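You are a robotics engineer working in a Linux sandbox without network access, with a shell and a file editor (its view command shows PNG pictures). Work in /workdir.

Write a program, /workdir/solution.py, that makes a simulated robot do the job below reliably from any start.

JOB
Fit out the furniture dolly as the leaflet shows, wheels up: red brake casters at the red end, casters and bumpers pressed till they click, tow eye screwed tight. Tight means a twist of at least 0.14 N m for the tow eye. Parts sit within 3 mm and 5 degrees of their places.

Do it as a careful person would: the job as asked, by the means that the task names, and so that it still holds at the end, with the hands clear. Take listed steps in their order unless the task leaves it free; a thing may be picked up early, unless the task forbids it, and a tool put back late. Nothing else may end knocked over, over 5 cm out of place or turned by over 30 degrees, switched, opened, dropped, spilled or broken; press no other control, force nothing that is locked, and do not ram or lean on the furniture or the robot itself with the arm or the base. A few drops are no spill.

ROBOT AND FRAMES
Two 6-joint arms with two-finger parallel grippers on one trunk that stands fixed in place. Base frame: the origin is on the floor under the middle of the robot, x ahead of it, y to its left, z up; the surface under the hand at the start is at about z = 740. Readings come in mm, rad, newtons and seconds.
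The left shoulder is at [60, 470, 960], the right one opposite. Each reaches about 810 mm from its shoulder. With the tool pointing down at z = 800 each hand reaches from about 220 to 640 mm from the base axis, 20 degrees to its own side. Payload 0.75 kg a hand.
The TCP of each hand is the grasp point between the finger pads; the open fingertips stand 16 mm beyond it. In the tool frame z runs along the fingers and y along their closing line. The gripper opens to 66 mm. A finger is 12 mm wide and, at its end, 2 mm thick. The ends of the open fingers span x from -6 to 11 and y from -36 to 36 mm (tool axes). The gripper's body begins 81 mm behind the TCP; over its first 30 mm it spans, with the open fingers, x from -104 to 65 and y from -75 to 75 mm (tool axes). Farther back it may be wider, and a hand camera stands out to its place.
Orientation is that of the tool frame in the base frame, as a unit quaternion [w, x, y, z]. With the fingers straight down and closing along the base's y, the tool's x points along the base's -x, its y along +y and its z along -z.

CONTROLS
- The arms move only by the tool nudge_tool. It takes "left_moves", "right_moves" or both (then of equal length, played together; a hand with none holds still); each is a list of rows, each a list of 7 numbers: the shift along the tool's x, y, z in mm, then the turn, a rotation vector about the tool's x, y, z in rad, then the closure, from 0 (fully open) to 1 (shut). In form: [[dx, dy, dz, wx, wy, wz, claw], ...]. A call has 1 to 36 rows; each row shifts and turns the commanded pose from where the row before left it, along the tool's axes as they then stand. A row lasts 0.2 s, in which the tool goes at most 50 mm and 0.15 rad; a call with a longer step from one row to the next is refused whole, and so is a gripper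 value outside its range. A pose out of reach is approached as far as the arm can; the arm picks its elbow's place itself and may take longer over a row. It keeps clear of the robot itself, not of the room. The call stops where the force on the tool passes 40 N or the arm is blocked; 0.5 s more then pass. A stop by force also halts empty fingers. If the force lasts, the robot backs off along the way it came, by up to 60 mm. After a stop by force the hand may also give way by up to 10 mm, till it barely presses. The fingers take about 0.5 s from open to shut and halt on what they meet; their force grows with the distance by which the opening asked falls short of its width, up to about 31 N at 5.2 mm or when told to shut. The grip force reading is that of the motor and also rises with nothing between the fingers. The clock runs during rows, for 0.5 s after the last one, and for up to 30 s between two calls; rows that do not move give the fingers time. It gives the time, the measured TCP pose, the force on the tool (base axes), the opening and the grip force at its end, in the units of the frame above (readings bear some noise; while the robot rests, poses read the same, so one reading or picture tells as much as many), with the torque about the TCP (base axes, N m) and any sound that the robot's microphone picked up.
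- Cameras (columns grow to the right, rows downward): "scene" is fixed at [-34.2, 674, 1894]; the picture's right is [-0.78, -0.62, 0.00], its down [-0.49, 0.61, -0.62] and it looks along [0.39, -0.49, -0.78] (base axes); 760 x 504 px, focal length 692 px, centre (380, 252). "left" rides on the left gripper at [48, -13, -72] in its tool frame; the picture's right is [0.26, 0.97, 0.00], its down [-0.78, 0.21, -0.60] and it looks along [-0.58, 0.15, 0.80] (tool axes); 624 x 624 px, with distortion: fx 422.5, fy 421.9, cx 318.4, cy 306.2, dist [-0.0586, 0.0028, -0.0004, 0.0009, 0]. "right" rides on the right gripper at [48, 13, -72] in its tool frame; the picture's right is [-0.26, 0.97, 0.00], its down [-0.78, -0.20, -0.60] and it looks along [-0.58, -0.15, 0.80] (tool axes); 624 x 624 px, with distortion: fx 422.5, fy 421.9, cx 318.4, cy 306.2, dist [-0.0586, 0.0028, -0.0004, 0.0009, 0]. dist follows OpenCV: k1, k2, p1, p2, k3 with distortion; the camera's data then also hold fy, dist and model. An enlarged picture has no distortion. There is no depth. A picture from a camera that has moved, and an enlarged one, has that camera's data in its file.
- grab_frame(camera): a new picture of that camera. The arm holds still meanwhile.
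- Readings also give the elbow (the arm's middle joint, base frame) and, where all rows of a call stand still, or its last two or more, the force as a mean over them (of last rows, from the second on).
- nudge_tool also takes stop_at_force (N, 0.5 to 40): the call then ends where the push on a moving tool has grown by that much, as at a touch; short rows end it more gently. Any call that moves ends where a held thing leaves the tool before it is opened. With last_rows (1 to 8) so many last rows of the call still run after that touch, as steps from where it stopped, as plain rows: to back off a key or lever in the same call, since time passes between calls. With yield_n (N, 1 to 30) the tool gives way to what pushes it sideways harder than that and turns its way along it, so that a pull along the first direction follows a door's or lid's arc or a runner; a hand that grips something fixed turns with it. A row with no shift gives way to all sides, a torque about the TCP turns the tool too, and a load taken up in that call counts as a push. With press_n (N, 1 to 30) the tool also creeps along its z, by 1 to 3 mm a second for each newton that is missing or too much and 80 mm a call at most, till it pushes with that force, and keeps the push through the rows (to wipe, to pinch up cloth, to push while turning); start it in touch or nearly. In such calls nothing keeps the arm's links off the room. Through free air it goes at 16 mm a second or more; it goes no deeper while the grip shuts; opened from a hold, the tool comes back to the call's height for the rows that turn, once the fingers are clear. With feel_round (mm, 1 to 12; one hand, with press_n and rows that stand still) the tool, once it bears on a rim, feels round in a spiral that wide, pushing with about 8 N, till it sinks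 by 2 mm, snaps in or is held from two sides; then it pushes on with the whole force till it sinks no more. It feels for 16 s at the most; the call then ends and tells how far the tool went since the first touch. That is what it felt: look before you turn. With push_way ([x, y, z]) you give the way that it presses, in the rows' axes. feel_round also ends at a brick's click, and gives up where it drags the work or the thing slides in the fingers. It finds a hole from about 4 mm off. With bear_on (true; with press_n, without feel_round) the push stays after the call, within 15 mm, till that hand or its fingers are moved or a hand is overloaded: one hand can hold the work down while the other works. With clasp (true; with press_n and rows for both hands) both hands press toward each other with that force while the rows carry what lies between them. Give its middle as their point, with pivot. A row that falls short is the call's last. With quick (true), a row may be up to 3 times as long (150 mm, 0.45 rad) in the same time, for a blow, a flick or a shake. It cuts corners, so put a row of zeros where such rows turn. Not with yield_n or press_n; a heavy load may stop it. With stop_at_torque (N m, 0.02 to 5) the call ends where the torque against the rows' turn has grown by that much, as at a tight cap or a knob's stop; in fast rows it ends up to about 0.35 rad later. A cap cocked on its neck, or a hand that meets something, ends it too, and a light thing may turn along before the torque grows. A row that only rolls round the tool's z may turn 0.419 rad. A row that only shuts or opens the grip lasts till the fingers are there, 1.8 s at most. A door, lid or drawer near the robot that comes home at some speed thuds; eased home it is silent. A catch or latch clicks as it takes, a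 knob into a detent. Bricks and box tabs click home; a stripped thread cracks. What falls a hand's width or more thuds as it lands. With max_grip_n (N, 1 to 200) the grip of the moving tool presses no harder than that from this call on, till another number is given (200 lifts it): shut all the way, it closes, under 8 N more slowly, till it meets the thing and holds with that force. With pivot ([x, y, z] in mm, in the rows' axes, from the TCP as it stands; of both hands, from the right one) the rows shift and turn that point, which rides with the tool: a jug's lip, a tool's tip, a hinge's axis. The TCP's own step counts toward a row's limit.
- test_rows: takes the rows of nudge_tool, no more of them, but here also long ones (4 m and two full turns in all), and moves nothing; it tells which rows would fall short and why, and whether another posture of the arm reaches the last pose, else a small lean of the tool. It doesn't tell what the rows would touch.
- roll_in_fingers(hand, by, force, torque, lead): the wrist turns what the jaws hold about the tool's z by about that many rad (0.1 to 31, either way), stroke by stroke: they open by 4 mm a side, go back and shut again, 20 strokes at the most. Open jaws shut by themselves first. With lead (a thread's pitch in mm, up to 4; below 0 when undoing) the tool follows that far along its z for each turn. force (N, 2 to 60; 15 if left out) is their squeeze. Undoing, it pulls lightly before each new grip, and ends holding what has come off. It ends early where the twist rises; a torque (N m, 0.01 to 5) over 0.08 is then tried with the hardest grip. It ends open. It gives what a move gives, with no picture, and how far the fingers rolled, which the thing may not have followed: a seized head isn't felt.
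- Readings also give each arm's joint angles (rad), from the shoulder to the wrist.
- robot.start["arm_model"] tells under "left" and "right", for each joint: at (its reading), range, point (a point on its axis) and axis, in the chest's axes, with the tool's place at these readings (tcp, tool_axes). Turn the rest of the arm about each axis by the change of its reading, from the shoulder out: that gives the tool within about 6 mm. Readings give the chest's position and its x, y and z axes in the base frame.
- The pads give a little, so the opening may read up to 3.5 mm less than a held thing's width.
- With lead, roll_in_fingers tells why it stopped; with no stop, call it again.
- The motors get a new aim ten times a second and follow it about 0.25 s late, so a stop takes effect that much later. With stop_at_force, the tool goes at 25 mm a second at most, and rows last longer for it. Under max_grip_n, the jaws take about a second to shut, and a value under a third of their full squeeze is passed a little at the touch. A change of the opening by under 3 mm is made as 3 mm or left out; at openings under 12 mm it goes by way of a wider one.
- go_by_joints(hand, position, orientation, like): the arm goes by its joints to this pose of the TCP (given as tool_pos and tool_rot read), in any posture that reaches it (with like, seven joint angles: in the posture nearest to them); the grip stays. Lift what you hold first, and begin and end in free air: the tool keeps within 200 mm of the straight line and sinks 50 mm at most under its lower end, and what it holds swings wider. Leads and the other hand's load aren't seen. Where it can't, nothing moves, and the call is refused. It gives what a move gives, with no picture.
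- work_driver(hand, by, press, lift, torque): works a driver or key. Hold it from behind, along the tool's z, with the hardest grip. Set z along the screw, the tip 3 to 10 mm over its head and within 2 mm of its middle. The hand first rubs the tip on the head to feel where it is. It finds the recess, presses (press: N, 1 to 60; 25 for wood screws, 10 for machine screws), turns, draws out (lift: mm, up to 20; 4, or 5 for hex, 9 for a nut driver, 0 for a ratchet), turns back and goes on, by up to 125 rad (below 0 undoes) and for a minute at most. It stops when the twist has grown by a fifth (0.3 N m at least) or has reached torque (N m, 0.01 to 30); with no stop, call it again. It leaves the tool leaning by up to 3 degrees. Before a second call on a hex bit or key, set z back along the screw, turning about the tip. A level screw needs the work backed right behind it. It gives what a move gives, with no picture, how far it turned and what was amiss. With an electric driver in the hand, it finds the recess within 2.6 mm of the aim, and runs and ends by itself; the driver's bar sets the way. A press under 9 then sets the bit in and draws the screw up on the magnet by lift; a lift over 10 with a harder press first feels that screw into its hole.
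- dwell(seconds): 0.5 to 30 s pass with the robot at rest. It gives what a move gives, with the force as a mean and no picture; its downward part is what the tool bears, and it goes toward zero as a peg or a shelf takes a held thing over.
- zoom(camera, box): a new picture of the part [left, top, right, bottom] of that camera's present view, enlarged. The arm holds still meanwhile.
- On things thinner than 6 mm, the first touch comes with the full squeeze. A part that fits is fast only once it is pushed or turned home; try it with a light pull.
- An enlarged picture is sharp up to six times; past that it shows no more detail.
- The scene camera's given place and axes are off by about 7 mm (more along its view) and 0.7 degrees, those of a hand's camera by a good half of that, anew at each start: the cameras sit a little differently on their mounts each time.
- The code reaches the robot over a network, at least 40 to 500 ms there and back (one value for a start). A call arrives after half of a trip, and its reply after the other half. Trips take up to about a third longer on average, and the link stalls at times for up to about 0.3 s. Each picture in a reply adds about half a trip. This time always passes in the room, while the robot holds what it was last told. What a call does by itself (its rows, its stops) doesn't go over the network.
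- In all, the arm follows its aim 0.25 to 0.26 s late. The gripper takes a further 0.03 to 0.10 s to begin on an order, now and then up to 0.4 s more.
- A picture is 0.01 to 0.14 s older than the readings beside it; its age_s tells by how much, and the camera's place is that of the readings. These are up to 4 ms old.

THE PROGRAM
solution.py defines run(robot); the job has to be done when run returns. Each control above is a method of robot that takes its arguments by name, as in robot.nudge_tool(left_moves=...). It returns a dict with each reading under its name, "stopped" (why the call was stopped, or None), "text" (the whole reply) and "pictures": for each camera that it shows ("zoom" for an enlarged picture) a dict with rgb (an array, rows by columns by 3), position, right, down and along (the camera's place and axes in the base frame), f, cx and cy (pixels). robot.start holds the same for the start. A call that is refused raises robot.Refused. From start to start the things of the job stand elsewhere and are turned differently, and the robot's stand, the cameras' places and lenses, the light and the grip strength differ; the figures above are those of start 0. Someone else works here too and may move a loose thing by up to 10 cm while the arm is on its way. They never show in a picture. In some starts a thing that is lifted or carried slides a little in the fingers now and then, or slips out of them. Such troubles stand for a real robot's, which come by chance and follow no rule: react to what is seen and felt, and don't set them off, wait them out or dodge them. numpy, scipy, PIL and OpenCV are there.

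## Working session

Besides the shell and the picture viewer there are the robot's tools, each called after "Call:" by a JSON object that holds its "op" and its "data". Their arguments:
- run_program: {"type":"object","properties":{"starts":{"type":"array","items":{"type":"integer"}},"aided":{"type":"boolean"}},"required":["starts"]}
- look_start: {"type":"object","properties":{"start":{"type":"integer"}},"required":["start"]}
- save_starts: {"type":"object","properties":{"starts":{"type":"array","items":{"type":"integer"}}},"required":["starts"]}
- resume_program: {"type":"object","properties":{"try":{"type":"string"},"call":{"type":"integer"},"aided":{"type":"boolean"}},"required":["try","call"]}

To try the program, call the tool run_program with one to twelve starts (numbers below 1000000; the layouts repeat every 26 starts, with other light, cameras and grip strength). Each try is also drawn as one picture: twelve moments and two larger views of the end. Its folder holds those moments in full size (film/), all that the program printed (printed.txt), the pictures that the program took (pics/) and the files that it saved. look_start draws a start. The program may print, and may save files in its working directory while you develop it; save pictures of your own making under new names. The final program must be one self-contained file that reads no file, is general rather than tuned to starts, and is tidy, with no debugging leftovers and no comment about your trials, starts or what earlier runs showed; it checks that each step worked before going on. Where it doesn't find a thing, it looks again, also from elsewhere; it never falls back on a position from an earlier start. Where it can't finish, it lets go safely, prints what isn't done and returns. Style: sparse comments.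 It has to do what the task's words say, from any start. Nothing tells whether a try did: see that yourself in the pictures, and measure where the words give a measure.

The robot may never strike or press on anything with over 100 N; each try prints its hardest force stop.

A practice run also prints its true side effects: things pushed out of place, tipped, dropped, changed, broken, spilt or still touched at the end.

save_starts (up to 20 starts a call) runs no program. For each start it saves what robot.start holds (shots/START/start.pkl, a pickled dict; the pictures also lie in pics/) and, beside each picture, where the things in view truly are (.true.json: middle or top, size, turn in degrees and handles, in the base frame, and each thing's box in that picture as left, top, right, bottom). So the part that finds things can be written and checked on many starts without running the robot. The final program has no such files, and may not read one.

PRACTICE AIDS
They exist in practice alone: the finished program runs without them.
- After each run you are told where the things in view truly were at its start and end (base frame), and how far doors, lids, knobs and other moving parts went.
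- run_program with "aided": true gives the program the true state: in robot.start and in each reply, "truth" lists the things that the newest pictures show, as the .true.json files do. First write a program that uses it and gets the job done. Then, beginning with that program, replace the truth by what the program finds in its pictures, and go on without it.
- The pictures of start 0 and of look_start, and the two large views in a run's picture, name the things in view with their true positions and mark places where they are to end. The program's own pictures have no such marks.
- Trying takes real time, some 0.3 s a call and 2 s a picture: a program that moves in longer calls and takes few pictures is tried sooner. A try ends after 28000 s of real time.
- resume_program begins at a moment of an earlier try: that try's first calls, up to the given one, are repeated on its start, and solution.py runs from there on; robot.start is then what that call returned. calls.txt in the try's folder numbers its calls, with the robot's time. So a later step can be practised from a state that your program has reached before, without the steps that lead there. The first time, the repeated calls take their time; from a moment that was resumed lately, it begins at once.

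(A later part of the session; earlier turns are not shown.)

```bash
cd /workdir; cat src/d_arm.py src/e_body.py
```

```text
# ---------------------------------------------------------------- one arm

JOINTS = [0, 1, 3, 4, 5, 6]
OPENING = 66.0
STIFFNESS = vec(70, 220, 250, 50, 60, 10)           # N m per rad
LAG_RISING = vec(-3, -15, -9, -3, -6, -4) / 1000    # reading less aim, of a joint that has just moved that way
LAG_FALLING = vec(3, 28, 7, 4, 5, 5) / 1000
SLACK = vec(1, 2, 2, 2, 2, 4) / 1000                # smaller moves of a joint are not tried
LONGEST = 600.0                                     # from the shoulder to the wrist


def stretch_cost(span):
    return (np.maximum(span - 555, 0) / 30) ** 2


class Arm:
    """Kinematics and readings of one arm. Poses are true ones, by the calibration, unless called read."""

    def __init__(self, name, start):
        model, self.name = start["arm_model"][name], name
        self.limits = np.array(model["range"])[JOINTS]
        self.points = np.array(model["point"])[JOINTS] + start["chest position"]
        self.axes, self.rest = unit(np.array(model["axis"])[JOINTS]), np.array(model["at"])[JOINTS]
        self.end = Pose(np.add(model["tcp"], start["chest position"]), Rotation.from_matrix(np.array(model["tool_axes"]).T).as_matrix())
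        self.points, self.axes, self.end = self.chain(np.zeros(6))
        self.rest = np.zeros(6)
        self.shoulder = self.points[1]
        self.signs = np.sign(self.axes[:, 1] + self.axes[:, 2])
        upper = self.points[2] - self.shoulder
        self.upper, self.crook = norm(upper), math.atan2(upper[0], upper[2])
        self.fore, self.hand = norm(self.points[4] - self.points[2]), norm(self.end.p - self.points[4])
        self.errors = np.zeros(15)   # joint offsets, shift of the stand, shift and turn of the camera
        self.claw = 0.0
        self.read(start)
        self.aim, self.push = self.q - (LAG_RISING + LAG_FALLING) / 2, np.zeros(6)
        self.given_mount = self.read_pose.inv() @ Picture(start["pictures"][name]).given

    def chain(self, q):
        moved, points, axes = Pose(), [], []
        for point, axis, angle in zip(self.points, self.axes, q - self.rest):
            points.append(moved @ point)
            axes.append(moved.R @ axis)
            moved = moved @ Pose().turned(turn(axis * angle), point)
        return np.array(points), np.array(axes), moved @ self.end

    def forward(self, q):
        return self.chain(q)[2]

    def jacobian(self, q, point=None):
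        points, axes, tool = self.chain(q)
        return np.vstack([np.cross(axes, (tool.p if point is None else point) - points).T, axes.T])

    def tool_at(self, q, errors=None):
        errors = self.errors if errors is None else errors
        return self.forward(q + errors[:6]).moved(errors[6:9])

    def mount(self, errors=None):
        errors = self.errors if errors is None else errors
        return self.given_mount @ Pose(errors[9:12], turn(errors[12:]))

    @property
    def tool(self):
        return self.tool_at(self.q)

    def shapes(self, q, opening):
        """The hand and the long links, roughly, as (solids, pose) pairs."""
        points, axes, tool = self.chain(q + self.errors[:6])
        scene = [(hand_shapes(opening), tool.moved(self.errors[6:9]))]
        for a, b in ((points[1], points[2]), (points[2], points[4])):
            way = unit(b - a)
            link = box((-45, norm(b - a) + 30), (-52, 52), (-45, 45), "finger")
            scene.append(([link], Pose(a, np.stack([way, axes[1], np.cross(way, axes[1])], 1))))
        return scene

    def angles(self, R, p):
        """Joint readings, elbow up, for tool poses, and how far each wrist lies from the shoulder."""
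        x, y, z = np.moveaxis(p - self.hand * R[..., 2] - self.shoulder - self.errors[6:9], -1, 0)
        span, azimuth = np.sqrt(x * x + y * y + z * z), np.arctan2(y, x)
        reached = np.minimum(span, self.upper + self.fore - 1.5)
        bend = np.arccos(np.clip((reached ** 2 - self.upper ** 2 - self.fore ** 2) / (2 * self.upper * self.fore), -1, 1))
        lean = np.arctan2(np.hypot(x, y), z) - np.arctan2(self.fore * np.sin(bend), self.upper + self.fore * np.cos(bend))
        rest = np.swapaxes(turns(EZ, azimuth) @ turns(EY, lean + bend), -1, -2) @ R
        q = np.stack([azimuth, lean - self.crook, bend + self.crook, np.arctan2(rest[..., 1, 2], rest[..., 0, 2]),
                      np.arccos(np.clip(rest[..., 2, 2], -1, 1)), np.arctan2(rest[..., 2, 1], -rest[..., 2, 0])], -1)
        return q * self.signs - self.errors[:6], span

    def solve(self, pose):
        """Joint readings for a pose, or for the nearest that the arm gets to it."""
        return np.clip(self.angles(pose.R, pose.p)[0], self.limits[:, 0] + 0.03, self.limits[:, 1] - 0.03)

    def strain(self, R, p):
        """How awkward tool poses are for the arm; infinite beyond its reach."""
        q, span = self.angles(R, p)
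        room = np.minimum(q - self.limits[:, 0], self.limits[:, 1] - q).min(-1)
        cost = stretch_cost(span) + (np.maximum(25 * DEG - q[..., 4], 0) / (12 * DEG)) ** 2
        cost += (q[..., 3] / (100 * DEG)) ** 4 + (np.maximum(0.45 - room, 0) * 3) ** 2
        return np.where((span > 190) & (span < LONGEST) & (room > 0.1) & (q[..., 4] > 10 * DEG), cost, np.inf)

    def read(self, reply):
        w, x, y, z = reply[self.name + "_tool_rot"]
        self.q = np.array(reply[self.name + "_joint angles"])[JOINTS]
        self.settle_on(Pose(reply[self.name + "_tool_pos"], Rotation.from_quat([x, y, z, w]).as_matrix()))
        self.opening = reply[self.name + "_grip_width"]
        self.force = np.array(reply.get(self.name + "_mean force", reply[self.name + "_contact_force"]))
        self.torque = np.array(reply[self.name + "_torque"])

    def settle_on(self, read_pose):
        """Sharpen the rounded joint readings with a reading of the tool's pose."""
        weights = vec(1, 1, 1, 200, 200, 200)
        J = self.jacobian(self.q) * weights[:, None]
        miss = gap(read_pose, self.forward(self.q)) * weights
        self.q = self.q + np.linalg.solve(J.T @ J + 400 * np.eye(6), J.T @ miss)
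        self.read_pose = read_pose

    def line(self, q_from, q_to):
        """Joint readings along a straight line of the TCP, a row apart."""
        a, b = self.tool_at(q_from), self.tool_at(q_to)
        sweep = np.abs(q_to - q_from)
        steps = math.ceil(max(norm(b.p - a.p) / 28, norm(rotvec(b.R @ a.R.T)) / 0.13, sweep.max() / 0.16, 1))
        path = []
        for share in np.arange(1, steps) / steps:
            blend = q_from + share * (q_to - q_from)
            path.append(self.solve(Pose(a.p + share * (b.p - a.p), self.tool_at(blend).R)))
        return path + [q_to]

    def rows(self, path, force=None, point=None):
        """Rows that lead the soft joints along a path of readings and then push with a force at a point."""
        aims, at = [self.aim + self.push], self.q
        self.run = np.zeros(6)
        self.push = np.zeros(6) if force is None else self.jacobian(self.q, point)[:3].T @ force / 1000 / STIFFNESS
        for q in path:
            step = np.where(np.abs(q - at) > SLACK, q - at, 0)
            self.aim = np.where(step != 0, q - np.where(step > 0, LAG_RISING, LAG_FALLING), self.aim)
            self.run = step + self.run * (self.run * step >= 0)
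            at = at + step
            aims.append(self.aim + self.push)
        poses, rows = [self.forward(q) for q in aims], []
        for a, b in zip(poses, poses[1:]):
            parts = math.ceil(max(norm(b.p - a.p) / 48, norm(rotvec(a.R.T @ b.R)) / 0.145, 1))
            for k in range(parts):
                step = a.toward(b, k / parts).inv() @ a.toward(b, (k + 1) / parts)
                rows.append([*map(float, step.p), *map(float, rotvec(step.R)), float(self.claw)])
        return rows

    def twist(self, angle):
        """A row that turns the aim about the tool's z, whether or not the tool has followed so far."""
        self.aim[5] += angle * self.signs[5]
        return [[0.0] * 5 + [angle, float(self.claw)]]

    @property
    def roll(self):
        return self.q[5] * self.signs[5]

    def rolled(self, angle):
        """Joint readings, a row apart, for a turn about the tool's z."""
        return [self.q + np.eye(6)[5] * self.signs[5] * part for part in np.linspace(0, angle, 1 + math.ceil(abs(angle) / 0.14))[1:]]

    def rested_freely(self):
        """After a move through free air the readings tell where the aim lies."""
        lag = np.clip(self.q - self.aim, LAG_RISING, LAG_FALLING)
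        edge = np.where(self.run > 0, LAG_RISING, LAG_FALLING)
        self.aim = self.q - np.where(np.abs(self.run) > 3 * SLACK, 0.6 * edge + 0.4 * lag, lag)

    def still(self, count):
        return [[0.0] * 6 + [float(self.claw)]] * count


# ---------------------------------------------------------------- both arms, the cameras and their calibration

def downward(yaw, tilt=0.0):
    """Fingers down with the camera looking along `yaw`; a tilt swings the fingers that way too."""
    return turn(EZ * yaw) @ turn(-EY * tilt) @ np.diag([-1.0, 1.0, -1.0])


def outline_mask(picture, scene, margin):
    mask = np.zeros(picture.hidden.shape, np.uint8)
    for solids, pose in scene:
        for solid in solids:
            ends = picture.pose.inv() @ pose @ solid.ends
            seen = (ends[:, :1] + np.linspace(0, 1, 9)[:, None] * (ends[:, 1:] - ends[:, :1])).reshape(-1, 3)
            seen = seen[np.all(np.abs(seen[:, :2]) < 1.5 * seen[:, 2:], 1)]
            if len(seen) > 2:
                cv2.fillConvexPoly(mask, cv2.convexHull(np.rint(picture.pixels(seen)).astype(np.int32)), 1)
    return cv2.dilate(mask, np.ones((2 * margin + 1,) * 2, np.uint8)) > 0


def colour_cast(picture):
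    """Gains that make the picture's plain grey surfaces grey."""
    rgb = picture.rgb[::4, ::4].reshape(-1, 3)
    rgb = rgb[(rgb.min(1) > 60) & (rgb.max(1) < 245)]
    gains = np.ones(3)
    for width in (0.3, 0.15, 0.08):
        tint = rgb * gains / (rgb * gains).mean(1, keepdims=True)
        plain = np.ptp(tint, axis=1) < width
        if plain.sum() > 300:
            gains /= np.median(tint[plain], 0)
    return gains.astype(np.float32)


class Trouble(Exception):
    """A step did not go as it should."""


class Body:
    ARM_DOUBT = np.r_[vec(0.8, 1, 1.2, 2.5, 2.5, 2.5) * DEG, [6] * 3, 3, 3, 7, [0.3 * DEG] * 3]
    SCENE_DOUBT = np.r_[5, 5, 9, [0.5 * DEG] * 3]
    FRAME_DOUBT = vec(60, 60, 15 * DEG)
    SLOTS = {"left": slice(0, 15), "right": slice(15, 30), "scene": slice(30, 36), "frame": slice(36, 39)}

    def __init__(self, robot):
        self.robot = robot
        self.arms = {name: Arm(name, robot.start) for name in HANDS}
        self.state = np.zeros(39)
        self.cov = np.diag(np.r_[self.ARM_DOUBT, self.ARM_DOUBT, self.SCENE_DOUBT, self.FRAME_DOUBT] ** 2)
        for name, arm in self.arms.items():
            arm.errors = self.state[self.SLOTS[name]]
        self.gains = {name: colour_cast(Picture(data)) for name, data in robot.start["pictures"].items()}
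        self.clicks = 0

    @property
    def frame(self):
        return flat(*self.state[self.SLOTS["frame"]])

    def reset_frame(self, pose, shift, spin):
        slot = self.SLOTS["frame"]
        self.state[slot] = (*pose.p[:2], pose.yaw)
        self.cov[slot], self.cov[:, slot] = 0, 0
        self.cov[slot, slot] = np.diag(vec(shift, shift, spin * DEG) ** 2)

    def doubt_frame(self, shift, spin):
        slot = self.SLOTS["frame"]
        self.cov[slot, slot] += np.diag(vec(shift, shift, spin * DEG) ** 2)

    def call(self, control, **arguments):
        reply = getattr(self.robot, control)(**arguments)
        if "left_tool_pos" in reply:
            for arm in self.arms.values():
                arm.read(reply)
        self.clicks += "snap" in str(reply.get("heard"))
        return reply

    def play(self, moves, **options):
        """Play rows for one arm or both; gives the reason if they were stopped."""
        count = max(map(len, moves.values()))
        for first in range(0, count, 36):
            rows = {arm.name + "_moves": (rows + arm.still(count - len(rows)))[first:first + 36] for arm, rows in moves.items()}
            stopped = self.call("nudge_tool", **rows, **options)["stopped"]
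            if stopped:
                for arm in moves:
                    arm.aim, arm.push, arm.run = arm.q.copy(), np.zeros(6), np.zeros(6)
                return stopped

    def follow(self, routes):
        """Lead arms in straight lines through poses, pausing at the corners."""
        moves = {}
        for arm, poses in routes.items():
            path = [arm.q]
            for pose in poses:
                line = arm.line(path[-1], arm.solve(pose))
                path += line + line[-1:]
            moves[arm] = arm.rows(path[1:])
        stopped = self.play(moves)
        if stopped:
            raise Trouble(stopped)
        for arm in routes:
            arm.rested_freely()

    def trim(self, arm, pose, point=(0, 0, 12), sideways=0.8, upright=1.5, tries=4):
        """Work off what is left between the tool and a pose nearby, as seen at a point that rides with the tool."""
        for attempt in range(tries + 1):
            at = arm.tool @ point
            miss = np.r_[pose @ point - at, gap(pose, arm.tool)[3:]]
            if norm(miss[:2]) < sideways and abs(miss[2]) < upright and norm(miss[3:]) < 1.2 * DEG:
                return True
            if attempt < tries:
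                weights = vec(1, 1, 0.8 / upright, 35, 35, 35)
                J = arm.jacobian(arm.q, at) * weights[:, None]
                options = []
                for used in ([0, 1, 2, 3, 4, 5], [0, 2, 3, 4, 5], [0, 3, 4, 5], [3, 4, 5]):
                    step = np.zeros(6)
                    step[used] = np.linalg.solve(J[:, used].T @ J[:, used] + 30 * np.eye(len(used)), J[:, used].T @ (miss * weights))
                    options.append((norm(J @ step - miss * weights) ** 2 + 0.35 * len(used), step))
                self.play({arm: arm.rows([arm.q + min(options, key=lambda option: option[0])[1]]) + arm.still(1)})
                arm.rested_freely()
        return False

    def grip(self, opening, *arms):
        """Take the push off and set the fingers; an opening of 0 grips."""
        moves = {}
        for arm in arms:
            moves[arm] = arm.rows([arm.q] * 3) if arm.push.any() else []
            arm.claw = max(1 - opening / OPENING, 0)
            moves[arm] += arm.still(3)
        self.play(moves)

    def camera_pose(self, picture, state):
        errors = state[self.SLOTS[picture.camera]]
        if picture.camera == "scene":
            return picture.given @ Pose(errors[:3], turn(errors[3:]))
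        arm = self.arms[picture.camera]
        return arm.tool_at(picture.q, errors) @ arm.mount(errors)

    def develop(self, camera, data):
        picture = Picture(data)
        picture.camera = camera
        picture.rgb *= self.gains[camera]
        if camera != "scene":
            arm = self.arms[camera]
            arm.settle_on(picture.given @ arm.given_mount.inv())
            picture.q, picture.opening = arm.q, arm.opening
        picture.postures = {name: (arm.q, arm.opening) for name, arm in self.arms.items()}
        self.aim(picture)
        return picture

    def aim(self, picture):
        """Give a picture its camera's pose by the present calibration."""
        picture.pose = self.camera_pose(picture, self.state)
        if picture.camera != "scene":
            picture.tool = picture.pose @ self.arms[picture.camera].mount().inv()
            hand = finger_shapes(picture.opening) + carriage_shapes(picture.opening + 10)
            picture.hidden = outline_mask(picture, [(hand, picture.tool)], 4)
        else:
            picture.hidden = np.zeros_like(picture.hidden)
        for name, (q, opening) in picture.postures.items():
            if name != picture.camera:
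                picture.hidden |= outline_mask(picture, self.arms[name].shapes(q, opening), 3)

    def photo(self, camera, box=None):
        if box is None:
            return self.develop(camera, self.call("grab_frame", camera=camera)["pictures"][camera])
        return self.develop(camera, self.call("zoom", camera=camera, box=[int(v) for v in box])["pictures"]["zoom"])

    def learn(self, picture, fit, placed, noise):
        """Kalman update from a fit of something whose pose follows from the state."""
        def miss(state):
            return gap(picture.pose @ self.camera_pose(picture, state).inv() @ placed(state), fit.pose)

        information = np.linalg.solve(np.eye(6) + fit.information @ noise, fit.information)
        before, state = self.state.copy(), self.state.copy()
        for _ in range(2):
            left = miss(state)
            H = np.stack([(miss(state + 1e-5 * e) - left) / 1e-5 for e in np.eye(len(state))], 1)
            gain = self.cov @ H.T @ np.linalg.solve(np.eye(6) + information @ H @ self.cov @ H.T, information)
            innovation = H @ (state - before) - left
            state = before + gain @ innovation
        surprise = innovation @ np.linalg.solve(np.eye(6) + information @ H @ self.cov @ H.T, information) @ innovation
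        return state, self.cov - gain @ H @ self.cov, surprise

    def accept(self, state, cov):
        self.state[:], self.cov = state, (cov + cov.T) / 2

    def calibrate_mount(self, picture):
        """Find how the camera sits on its mount from the open fingers that it sees."""
        arm, slot = self.arms[picture.camera], self.SLOTS[picture.camera]
        picture.rgb = np.maximum(picture.rgb, 0.45 * np.percentile(picture.rgb, 85))
        picture.hidden[:] = False
        picture.hidden[440:] = True
        cov = about(spread((4, 4, 8), 0.3, axes=picture.pose.R), picture.tool.p - picture.pose.p)
        guesses = [picture.tool.moved(picture.pose.R[:, 2] * depth) for depth in range(-20, 21, 5)]
        fit = locate(picture, finger_shapes(picture.opening), guesses, cov, 66, tries=4)
        if fit.score > 0.4:
            self.accept(*self.learn(picture, fit, lambda state: arm.tool_at(picture.q, state[slot]), spread(0.3, 1.0))[:2])
        self.aim(picture)
        return fit
```

```bash
cd /workdir; cat src/f_search.py src/g_world.py
```

```text
# ---------------------------------------------------------------- finding things in a picture

def resting(kind, down):
    """The pose in which a thing rests on a level with this direction of its own pointing down."""
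    R = swing(unit(down), -EZ) if unit(down)[2] < 0.999 else turn(EX * math.pi)
    corners = np.concatenate([solid.corners for solid in SHAPES[kind]]) @ R.T
    return Pose(-EZ * corners[:, 2].min(), R)


class Looks:
    """How a kind of thing is sought: the colour and size of its telling patch, and the ways it may rest."""

    def __init__(self, kind, paint, patch, size, period, step, downs):
        self.paint, self.patch, self.size = PAINT_INDEX[paint], vec(*patch), size
        self.stances = [resting(kind, down) for down in downs]
        self.period, self.step = period * DEG, step * DEG
        self.corners = np.concatenate([solid.corners for solid in SHAPES[kind]])

    def yaws(self, stance):
        period = self.period if abs(stance.R[2, 2]) > 0.99 else 2 * math.pi
        return np.arange(0, period - 1e-6, self.step)


CASTERS = ("brake caster", "plain caster")
CASTER_DOWNS = [-EZ, (0, 1, 0.045), (0, -1, 0.045)]
LOOKS = {"frame": Looks("frame", "wood", (0, 0, RAIL_TOP), 260, 360, 6, [-EZ]),
         "bushing block": Looks("bushing block", "block", (0, 0, BLOCK_TOP), 110, 360, 10, [-EZ]),
         "caster block": Looks("caster block", "block", (0, 0, BLOCK_TOP), 110, 180, 10, [-EZ]),
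         "tray": Looks("tray", "tray", (0, 0, 28), 100, 180, 15, [-EZ]),
         "brake caster": Looks("brake caster", "red", AXLE, 36, 360, 20, CASTER_DOWNS),
         "plain caster": Looks("plain caster", "hub", AXLE, 30, 360, 15, CASTER_DOWNS),
         "bumper": Looks("bumper", "black", (0, 0, 13), 40, 180, 15, [-EZ, EZ, EX, EY]),
         "bushing": Looks("bushing", "white", (0, 0, 5), 22, 20, 20, [-EZ, (1, 0, -0.2), EZ]),
         "eye": Looks("eye", "steel", (0, 0, 15), 30, 180, 20, [(0, 1, 0.17)])}
TONE_SPREAD = np.array([{"table": (0.2, 0.03, 0.03), "red": (0.25, 0.17, 0.05), "yellow": (0.15, 0.07, 0.13),
                         "hole": (0.45, 0.1, 0.12), "bore": (0.55, 0.04, 0.04), "void": (0.5, 0.07, 0.05),
                         "steel": (0.6, 0.08, 0.07), "brass": (0.3, 0.1, 0.1), "hub": (0.25, 0.04, 0.035),
                         "grey": (0.17, 0.022, 0.022), "tray": (0.3, 0.025, 0.025)}.get(name, (0.19, 0.04, 0.04)) for name in PAINT])


def tones(rgb):
    light = rgb.mean(-1, keepdims=True) + 10
    return np.concatenate([np.log(light / 150), -np.diff(rgb, axis=-1) / light], -1)


def pixel_grid(low, high, step):
    return np.stack(np.meshgrid(np.arange(low[0], high[0], step), np.arange(low[1], high[1], step)), -1)


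class Evidence:
    """A picture set against the things already known; what they leave unexplained speaks for a new one."""
    STEP = 2

    def __init__(self, picture, known, even=True):
        self.picture, self.known = picture, known
        self.pixels = pixel_grid((0, 0), picture.size, self.STEP)
        rays = unit(picture.rays(self.pixels)) @ picture.pose.R.T
        depth, paint, normal = (a.reshape(rays.shape[:2] + a.shape[1:]) for a in cast(known, picture.pose.p, rays.reshape(-1, 3)))
        self.usable = picture.shows(self.pixels, 1) & (rays[..., 2] < -0.1)
        self.bare = np.isinf(depth) & self.usable
        self.depth = ndimage.maximum_filter(depth, 3)
        rgb, ground = picture.colours(self.pixels), picture.on_level(self.pixels, TABLE)
        plain = self.bare & (np.ptp(rgb, axis=2) < 0.15 * rgb.mean(2)) & (rgb.mean(2) > 70)
        plain &= (np.abs(ground[..., 0] - 480) < 170) & (np.abs(ground[..., 1]) < 400)
        self.light = np.median(rgb[plain], 0) / 140 if plain.sum() > 500 else np.ones(3)
        self.tones = tones(rgb / self.light)
        if even:
            table = self.bare & (np.abs(self.tones[..., 1:]).max(2) < 0.07) & (np.abs(self.tones[..., 0] + 0.15) < 0.45)
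            weight, level = (ndimage.gaussian_filter(a.astype(np.float32), 18) for a in (table, table * self.tones[..., 0]))
            self.tones[..., 0] -= level / (weight + 0.05)
        self.unexplained = np.minimum(self.misfit(paint, normal), 5.5)
        for shift in ((2, 0), (-2, 0), (0, 2), (0, -2)):
            near = self.misfit(np.roll(paint, shift, (0, 1)), np.roll(normal, shift, (0, 1)))
            self.unexplained = np.minimum(self.unexplained, near + 1)

    def misfit(self, paint, normal, at=np.s_[:]):
        """Negative log likelihood of the picture's tones for a paint; shade is likelier than glare."""
        width = TONE_SPREAD[paint]
        miss = (self.tones[at] - tones(np.minimum(shaded(paint, normal), 250 / self.light))) / width
        miss[..., 0] *= np.where((miss[..., 0] > 0) & (paint == PAINT_INDEX["table"]), 1.7, 1)
        return np.sum(miss * miss, -1) / 2 + np.where(paint == PAINT_INDEX["steel"], 2.0, 0.5 * (paint != PAINT_INDEX["table"]))

    def gain(self, paint, normal, at=np.s_[:]):
        return np.clip((self.unexplained[at] - np.minimum(self.misfit(paint, normal, at), 6.2)) / 3, -1, 1) * self.usable[at]

    def explain(self, kind, pose):
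        self.usable &= ~outline_mask(self.picture, [(SHAPES[kind], pose)], 1)[::self.STEP, ::self.STEP]

    def seeds(self, looks, inside, count):
        """Pixels where a patch of the telling colour is, within the area asked for."""
        points = self.picture.on_level(self.pixels, TABLE + 25)
        allowed = inside(points) & self.usable
        if not allowed.any():
            return []
        scale = self.picture.f[0] / np.median(np.linalg.norm(points[allowed] - self.picture.pose.p, axis=1))
        size = max(3, int(looks.size * scale / self.STEP))
        patch = ndimage.gaussian_filter(np.maximum(self.gain(looks.paint, EZ), 0), size / 3.5) * allowed
        familiar, usable = (ndimage.uniform_filter(a.astype(np.float32), size + int(110 * scale / self.STEP))
                            for a in ((self.unexplained < 4) & self.usable, self.usable))
        patch *= np.clip(familiar / (usable + 0.01) * 3 - 0.5, 0, 1) if looks.size < 200 else 1
        peaks = np.flatnonzero((patch == ndimage.maximum_filter(patch, size)) & (patch > 0.12))
        return self.pixels.reshape(-1, 2)[peaks[np.argsort(-patch.flat[peaks])][:count]]

    def match(self, kind, pose, play):
        """Shift a thing by up to `play` mm to where its colours explain the most; gives the merit and the pose."""
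        picture, looks = self.picture, LOOKS[kind]
        outline = picture.project(pose @ looks.corners)
        low, high = outline.min(0), outline.max(0)
        step = max(math.sqrt(np.prod(high - low)) / (36 if kind == "frame" else 20), 1)
        pixels = pixel_grid(low - 2 * step, high + 2.5 * step, step)
        depth, paint, normal = cast([(SHAPES[kind], pose)], picture.pose.p, unit(picture.rays(pixels.reshape(-1, 2))) @ picture.pose.R.T)
        body = np.isfinite(depth).reshape(pixels.shape[:2])
        rim = (ndimage.binary_dilation(body, iterations=2) & ~body).ravel()
        body, pixels = body.ravel(), pixels.reshape(-1, 2)
        anchor = pose @ looks.patch
        scale = picture.f[0] / norm(anchor - picture.pose.p)
        if body.sum() < 20:
            return -1.0, pose

        def cells(chosen, shifts):
            at = np.rint((pixels[chosen] + shifts[:, None]) / self.STEP).astype(int)
            return np.clip(at[..., 1], 0, self.bare.shape[0] - 1), np.clip(at[..., 0], 0, self.bare.shape[1] - 1)

        shift = np.zeros(2)
        for reach in (play * scale, play * scale / 3.5):
            shifts = shift + pixel_grid((-3, -3), (4, 4), 1).reshape(-1, 2) * reach / 3
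            at = cells(body, shifts)
            merit = (self.gain(paint[body], normal[body], at) * (self.depth[at] > depth[body] - 8)).sum(1)
            merit -= np.maximum(self.gain(looks.paint, EZ, cells(rim, shifts)), 0).sum(1)
            shift = shifts[merit.argmax()]
        area = (step / scale) ** 2
        return merit.max() * area, pose.moved(picture.on_level(picture.project(anchor) + shift, anchor[2]) - anchor)

    def trace(self, kind, pose, play):
        """The same by a thing's edges, for those as grey as the table."""
        picture, anchor = self.picture, pose @ LOOKS[kind].patch
        sight = anchor - picture.pose.p
        for score, R in slide(picture, SHAPES[kind], pose, play * picture.f[0] / norm(sight), self.known, points=70):
            return score, pose.moved(picture.on_level(picture.project(picture.pose.p + R @ sight), anchor[2]) - anchor)
        return -1.0, pose

    def best_of(self, kind, guesses, play):
        """The pose among the guesses that both colours and edges bear out best."""
        place = self.trace if kind in ("plain caster", "eye") else self.match
        ranked = sorted((place(kind, guess, play) for guess in guesses), key=lambda match: -match[0])
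        best = Fit(guesses[0])
        best.merit = best.rank = 0.0
        for k, (merit, pose) in enumerate(ranked):
            alike = sum(np.allclose(pose.R[2], other.R[2], atol=0.1) for _, other in ranked[:k])
            if merit <= max(0.75 * ranked[0][0], 0):
                break
            if alike < 2 + (k < 3):
                fit = refine(self.picture, SHAPES[kind], pose, spread((8, 8, 1.5), 1, 10), self.known)
                fit.merit = self.match(kind, fit.pose, 1.5)[0]
                fit.rank = math.sqrt(max(fit.merit, 0)) * fit.score ** 2
                best = fit if fit.rank > best.rank else best
        return best

    def search(self, kind, inside, count, holes=(), level=lambda point: TABLE):
        """Fits of a kind of thing: upright in the given holes, and resting wherever its colour shows."""
        picture, looks = self.picture, LOOKS[kind]
        fits = [self.best_of(kind, [Pose(hole, turn(EZ * yaw)) for yaw in looks.yaws(Pose())], 5)
                for hole in holes if picture.shows(picture.project(hole), 12)]
        for seed in self.seeds(looks, inside, count):
            for support in {TABLE, float(level(picture.on_level(seed, TABLE + RAIL_TOP + 12)))}:
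                guesses = []
                for stance in looks.stances[kind in CASTERS and support > TABLE:]:
                    spot = picture.on_level(seed, support + (stance @ looks.patch)[2])
                    guesses += [Pose(spot, turn(EZ * yaw) @ stance.R) @ Pose(-looks.patch) for yaw in looks.yaws(stance)]
                fit = self.best_of(kind, guesses, 0.25 * looks.size + 15)
                fits += [fit] * bool(abs(level(fit.pose.p) - support) < 20)
        return [fit for fit in fits if fit.rank > 0 and inside(fit.pose.p)]


# ---------------------------------------------------------------- what stands on the table

FIXTURES = ("bushing block", "caster block", "tray")
PARTS = ("brake caster", "plain caster", "bumper", "bushing", "eye")
WANTED = {"bushing block": 1, "caster block": 1, "tray": 1, "brake caster": 2, "plain caster": 2, "bumper": 2, "bushing": 4, "eye": 1}
FULL_MERIT = {"frame": 12000, "bushing block": 3000, "caster block": 2000, "tray": 6000, "brake caster": 700,
              "plain caster": 500, "bumper": 1500, "bushing": 300, "eye": 150}
FULL_SCORE = {"frame": 0.7, "caster block": 0.7, "tray": 0.7, "brake caster": 0.85, "plain caster": 0.85, "eye": 0.7}
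CELL, MAP_LOW, MAP_HIGH = 3.0, vec(90, -720), vec(870, 690)
MAP = np.stack(np.meshgrid(*[np.arange(a, b, CELL) for a, b in zip(MAP_LOW, MAP_HIGH)], indexing="ij"), -1)
MAP_POINTS = np.dstack([MAP, np.full(MAP.shape[:2], TABLE)])


def cells_of(points):
    at = np.clip(np.rint((points[..., :2] - MAP_LOW) / CELL).astype(int), 0, np.subtract(MAP.shape[:2], 1))
    return at[..., 0], at[..., 1]


def heights_of(scene):
    heights = np.full(MAP.shape[:2], TABLE, np.float32)
    tops = [pose @ solid.corners for solids, pose in scene for solid in solids]
    for corners in sorted(tops, key=lambda corners: corners[:, 2].max()):
        outline = cv2.convexHull(np.stack(cells_of(corners)[::-1], 1).astype(np.int32))
        cv2.fillConvexPoly(heights, outline, float(max(corners[:, 2].max(), TABLE)))
    return heights


def widened(heights, radius):
    size = 2 * round(radius / CELL) + 1
    return cv2.dilate(heights, cv2.getStructuringElement(cv2.MORPH_ELLIPSE, (size, size)))


def room_from(blocked):
    return ndimage.distance_transform_edt(~blocked) * CELL


def quality(kind, fit):
    return fit.score / FULL_SCORE.get(kind, 1) * min(fit.merit / FULL_MERIT[kind], 1)


class Thing:
    """A block or a part. One that sits on the frame keeps its pose in the frame's axes."""

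    def __init__(self, kind, pose):
        self.kind, self.fitted, self.failed = kind, False, []
        self.place(pose)

    def place(self, pose, body=None):
        self.local, self.body = pose, body

    @property
    def pose(self):
        return self.body.frame @ self.local if self.body else self.local

    @property
    def middle(self):
        corners = LOOKS[self.kind].corners
        return self.pose @ ((corners.min(0) + corners.max(0)) / 2)


class World:
    def __init__(self, body):
        self.body, self.things, self.first_yaw = body, [], body.frame.yaw
        self.front, self.left, self.refuted = 240.0, 520.0, []
        self.clear = np.zeros(MAP.shape[:2], bool)
        self.beyond = np.zeros(MAP.shape[:2])

    def of(self, *kinds):
        return [thing for thing in self.things if thing.kind in kinds]

    def loose(self, *kinds):
        return [thing for thing in self.of(*kinds) if not thing.fitted]

    def missing(self, kinds=PARTS):
        return [kind for kind in kinds if len(self.of(kind)) < WANTED[kind]]

    def scene(self, without=None, near=None):
        things = [thing for thing in self.things if thing is not without
                  and (near is None or norm((thing.middle - near)[:2]) < 190)]
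        return [(SHAPES["frame"], self.body.frame)] + [(SHAPES[thing.kind], thing.pose) for thing in things]

    def inside(self, points):
        right = min([thing.pose.p[1] - 230 for thing in self.of("caster block")], default=-560)
        x, y = points[..., 0], points[..., 1]
        return (x > self.front - 15) & (x < 790) & (y > right) & (y < self.left + 15)

    def holes(self, kind, without=None):
        """The free holes in which this kind of part can stand."""
        holes = []
        if kind in CASTERS:
            holes += [block.pose @ hole for block in self.of("caster block") for hole in CASTER_HOLES]
        if kind in ("bushing", "eye"):
            holes += [self.body.frame @ socket for socket in SOCKETS]
        if kind == "bushing":
            holes += [block.pose @ hole for block in self.of("bushing block") for hole in BUSHING_HOLES]
        if kind == "eye":
            holes += [block.pose @ EYE_HOLE for block in self.of("bushing block")]
        taken = [thing.pose.p for thing in self.things if thing is not without and thing.kind not in FIXTURES]
        return [hole for hole in holes if all(norm(hole - point) > 20 for point in taken)]

    def settle(self, thing, pose):
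        """Note where a loose thing is; on the frame it goes along with it."""
        local = self.body.frame.inv() @ pose
        carried = abs(local.p[0]) < 165 and abs(local.p[1]) < 112 and (local @ LOOKS[thing.kind].corners)[:, 2].min() > 6
        thing.place(*((local, self.body) if carried else (pose,)))

    def level(self):
        """A function for the height of what a part could rest on at a point."""
        heights = heights_of(self.scene()[:1] + [(SHAPES[block.kind], block.pose) for block in self.of(*FIXTURES)])
        return lambda point: heights[cells_of(point)]

    def candidates(self, pictures, kinds):
        """Fits of the missing things of these kinds, each with the evidence that it came from."""
        found, level = [], self.level()
        for picture in pictures if self.missing(kinds) else ():
            evidence = Evidence(picture, self.scene(), even="tray" not in kinds)
            for kind in self.missing(kinds):
                count, holes = WANTED[kind] - len(self.of(kind)) + 3, self.holes(kind)
                fits = evidence.search(kind, self.inside, count, holes, level if kind in PARTS else lambda point: TABLE)
                for fit in fits:
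                    if norm(fit.pose.p - picture.pose.p) > 400 and any(kind == k and norm(fit.pose.p - p) < 20 for k, p in self.refuted):
                        continue
                    upright = tilt_of(fit.pose.R) < 20 * DEG
                    odds = 1.0 if upright != (kind in CASTERS) else 0.6 if kind == "eye" else 0.85
                    odds = 1.15 if upright and any(norm(fit.pose.p - hole) < 7 for hole in holes) else odds
                    found.append((odds, kind, fit, evidence))
        return found

    def take_in(self, found, bar):
        """Accept candidates, the surest first; what one explains no longer counts for another."""
        while found:
            found.sort(key=lambda find: find[0] * quality(find[1], find[2]))
            odds, kind, fit, evidence = found[-1]
            if odds * quality(kind, fit) < bar:
                break
            found.pop()
            thing, rivals = Thing(kind, fit.pose), self.of(*FIXTURES if kind in FIXTURES else PARTS)
            if self.missing([kind]) and all(norm(thing.middle - other.middle) > (70 if kind in FIXTURES else 20) for other in rivals):
                self.settle(thing, fit.pose)
                self.things.append(thing)
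                for seen in {find[3] for find in found}:
                    seen.explain(kind, fit.pose)
                for _, other, rival, seen in found:
                    if norm(rival.pose.p - fit.pose.p) < 150:
                        rival.merit = min(rival.merit, seen.match(other, rival.pose, 1.5)[0])

    def map_table(self, pictures):
        """Find the table's front and left edges, where it is seen to be bare, and where the job's area ends."""
        taken = heights_of(self.scene()) > TABLE
        xs, ys = MAP[taken].T
        fronts, lefts, unshaded, clear = [], [], room_from(taken) > 20, np.zeros_like(taken)
        for picture in pictures:
            evidence = Evidence(picture, self.scene())
            pixels = picture.project(MAP_POINTS)
            seen = picture.shows(pixels) & ((picture.pose.inv() @ MAP_POINTS)[..., 2] > 50)
            seen &= sample(evidence.bare.astype(np.float32), pixels / evidence.STEP) > 0.99
            clear |= seen & (sample(evidence.unexplained.astype(np.float32), pixels / evidence.STEP) < 2.5)
            tone = np.where((seen & unshaded)[..., None], tones(picture.colours(pixels)) * (1, 2.5, 2.5), np.nan)
            rows, columns = MAP[:, 0, 0], MAP[0, :, 1]
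            fronts += first_edge(tone[rows < xs.min() + 15][::-1][:, np.abs(columns) < 420], rows[rows < xs.min() + 15][::-1])
            lefts += first_edge(tone[(rows > xs.min()) & (rows < 760)][:, columns > ys.max() - 15].swapaxes(0, 1),
                                columns[columns > ys.max() - 15])
            picture.blurs.clear()
        self.front = sorted(fronts)[len(fronts) // 2] if fronts else xs.min() - 10
        self.left = sorted(lefts)[(len(lefts) - 1) // 2] if lefts else ys.max() + 10
        # Behind and to the right of the job's things stand the leaflet and other work.
        outline = np.concatenate([MAP[taken], [(MAP_LOW[0], ys.min() - 100), (xs.max() - 60, ys.min() - 60),
                                               (MAP_LOW[0], MAP_HIGH[1]), (xs.max() - 30, MAP_HIGH[1])]])
        area = np.zeros(MAP.shape[:2], np.uint8)
        cv2.fillConvexPoly(area, cv2.convexHull(np.stack(cells_of(outline)[::-1], 1).astype(np.int32)), 1)
        self.beyond = room_from(area > 0)
        self.clear = (ndimage.binary_closing(clear, iterations=2) | ndimage.binary_dilation(taken, iterations=5))
        self.clear &= (MAP[..., 0] > self.front) & (MAP[..., 1] < self.left) & (self.beyond < 10)

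    def backdrop(self):
        return (TABLE + np.clip(2.2 * (self.beyond - 18), 0, 190)).astype(np.float32)

    def heights(self, without=None):
        return np.maximum(heights_of(self.scene(without)), self.backdrop())

    def spots(self, thing, avoid=False, count=16):
        """Bare places on the table with room for a part, spread out, those that both arms reach first."""
        room = room_from(~self.clear | (heights_of(self.scene(thing)) > TABLE) | avoid)[::3, ::3]
        roomy = room > {"bushing": 32, "bumper": 56}.get(thing.kind, 62)
        points, spots = MAP_POINTS[::3, ::3][roomy], []
        far = np.max([np.linalg.norm(points - arm.shoulder, axis=1) for arm in self.body.arms.values()], 0)
        for point in points[np.argsort(far - 2 * np.minimum(room[roomy], 65))]:
            if len(spots) < count and all(norm(point - spot) > 30 + 4 * len(spots) for spot in spots):
                spots.append(point)
        return spots

    def on_table(self, thing, avoid=False, count=16):
        """Poses in which a part may be put on the table: a caster on its side, the others upright."""
        stance = LOOKS[thing.kind].stances[0]
        if thing.kind in CASTERS:
            stance = LOOKS[thing.kind].stances[1 if thing.pose.R[2, 1] < 0 else 2]
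            stance = stance.moved(-(stance @ vec(8, 0, 19)) * (1, 1, 0))
        period = {"bushing": 1, "bumper": 180}.get(thing.kind, 360)
        return [flat(*spot[:2], yaw * DEG) @ stance for spot in self.spots(thing, avoid, count) for yaw in range(0, period, 30)]

    def rests(self, thing, goal):
        """Poses in which a part may be set down on its way."""
        holes = [hole for hole in self.holes(thing.kind, thing) if norm(hole - goal) > 20]
        poses = [pose for hole in holes for pose in spun(Pose(hole), 30, {"bushing": 1, "eye": 180}.get(thing.kind, 360))]
        if thing.kind in CASTERS:
            others = [other.pose @ AXLE for other in self.loose(*CASTERS) if other is not thing]
            poses = [pose for pose in poses if all(norm(pose @ AXLE - axle) > 60 for axle in others)]
            return poses + (self.on_table(thing, count=8) if tilt_of(thing.pose.R) > 60 * DEG else [])
        if thing.kind == "eye":
            return poses
        poses += self.on_table(thing)
        if thing.kind == "bumper" and tilt_of(thing.pose.R) > 120 * DEG:
            poses += [pose for spot in self.spots(thing, count=6) for pose in spun(LOOKS["bumper"].stances[3].moved(spot), 45)]
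        return poses


def first_edge(tone, places):
    """The first place at which the tone changes along the whole of a line, as a list of one or none."""
    change = tone[3:] - tone[:-3]
    strength = [norm(np.median(line[np.isfinite(line[:, 0])], 0)) if np.isfinite(line[:, 0]).sum() > 0.4 * len(line) else -1 for line in change]
    for k in range(2, len(strength) - 1):
        if strength[k] > 0.05 and strength[k] >= strength[k + 1] and 0 <= strength[k - 2] < strength[k]:
            return [(places[k] + places[k + 3]) / 2]
    return []
```

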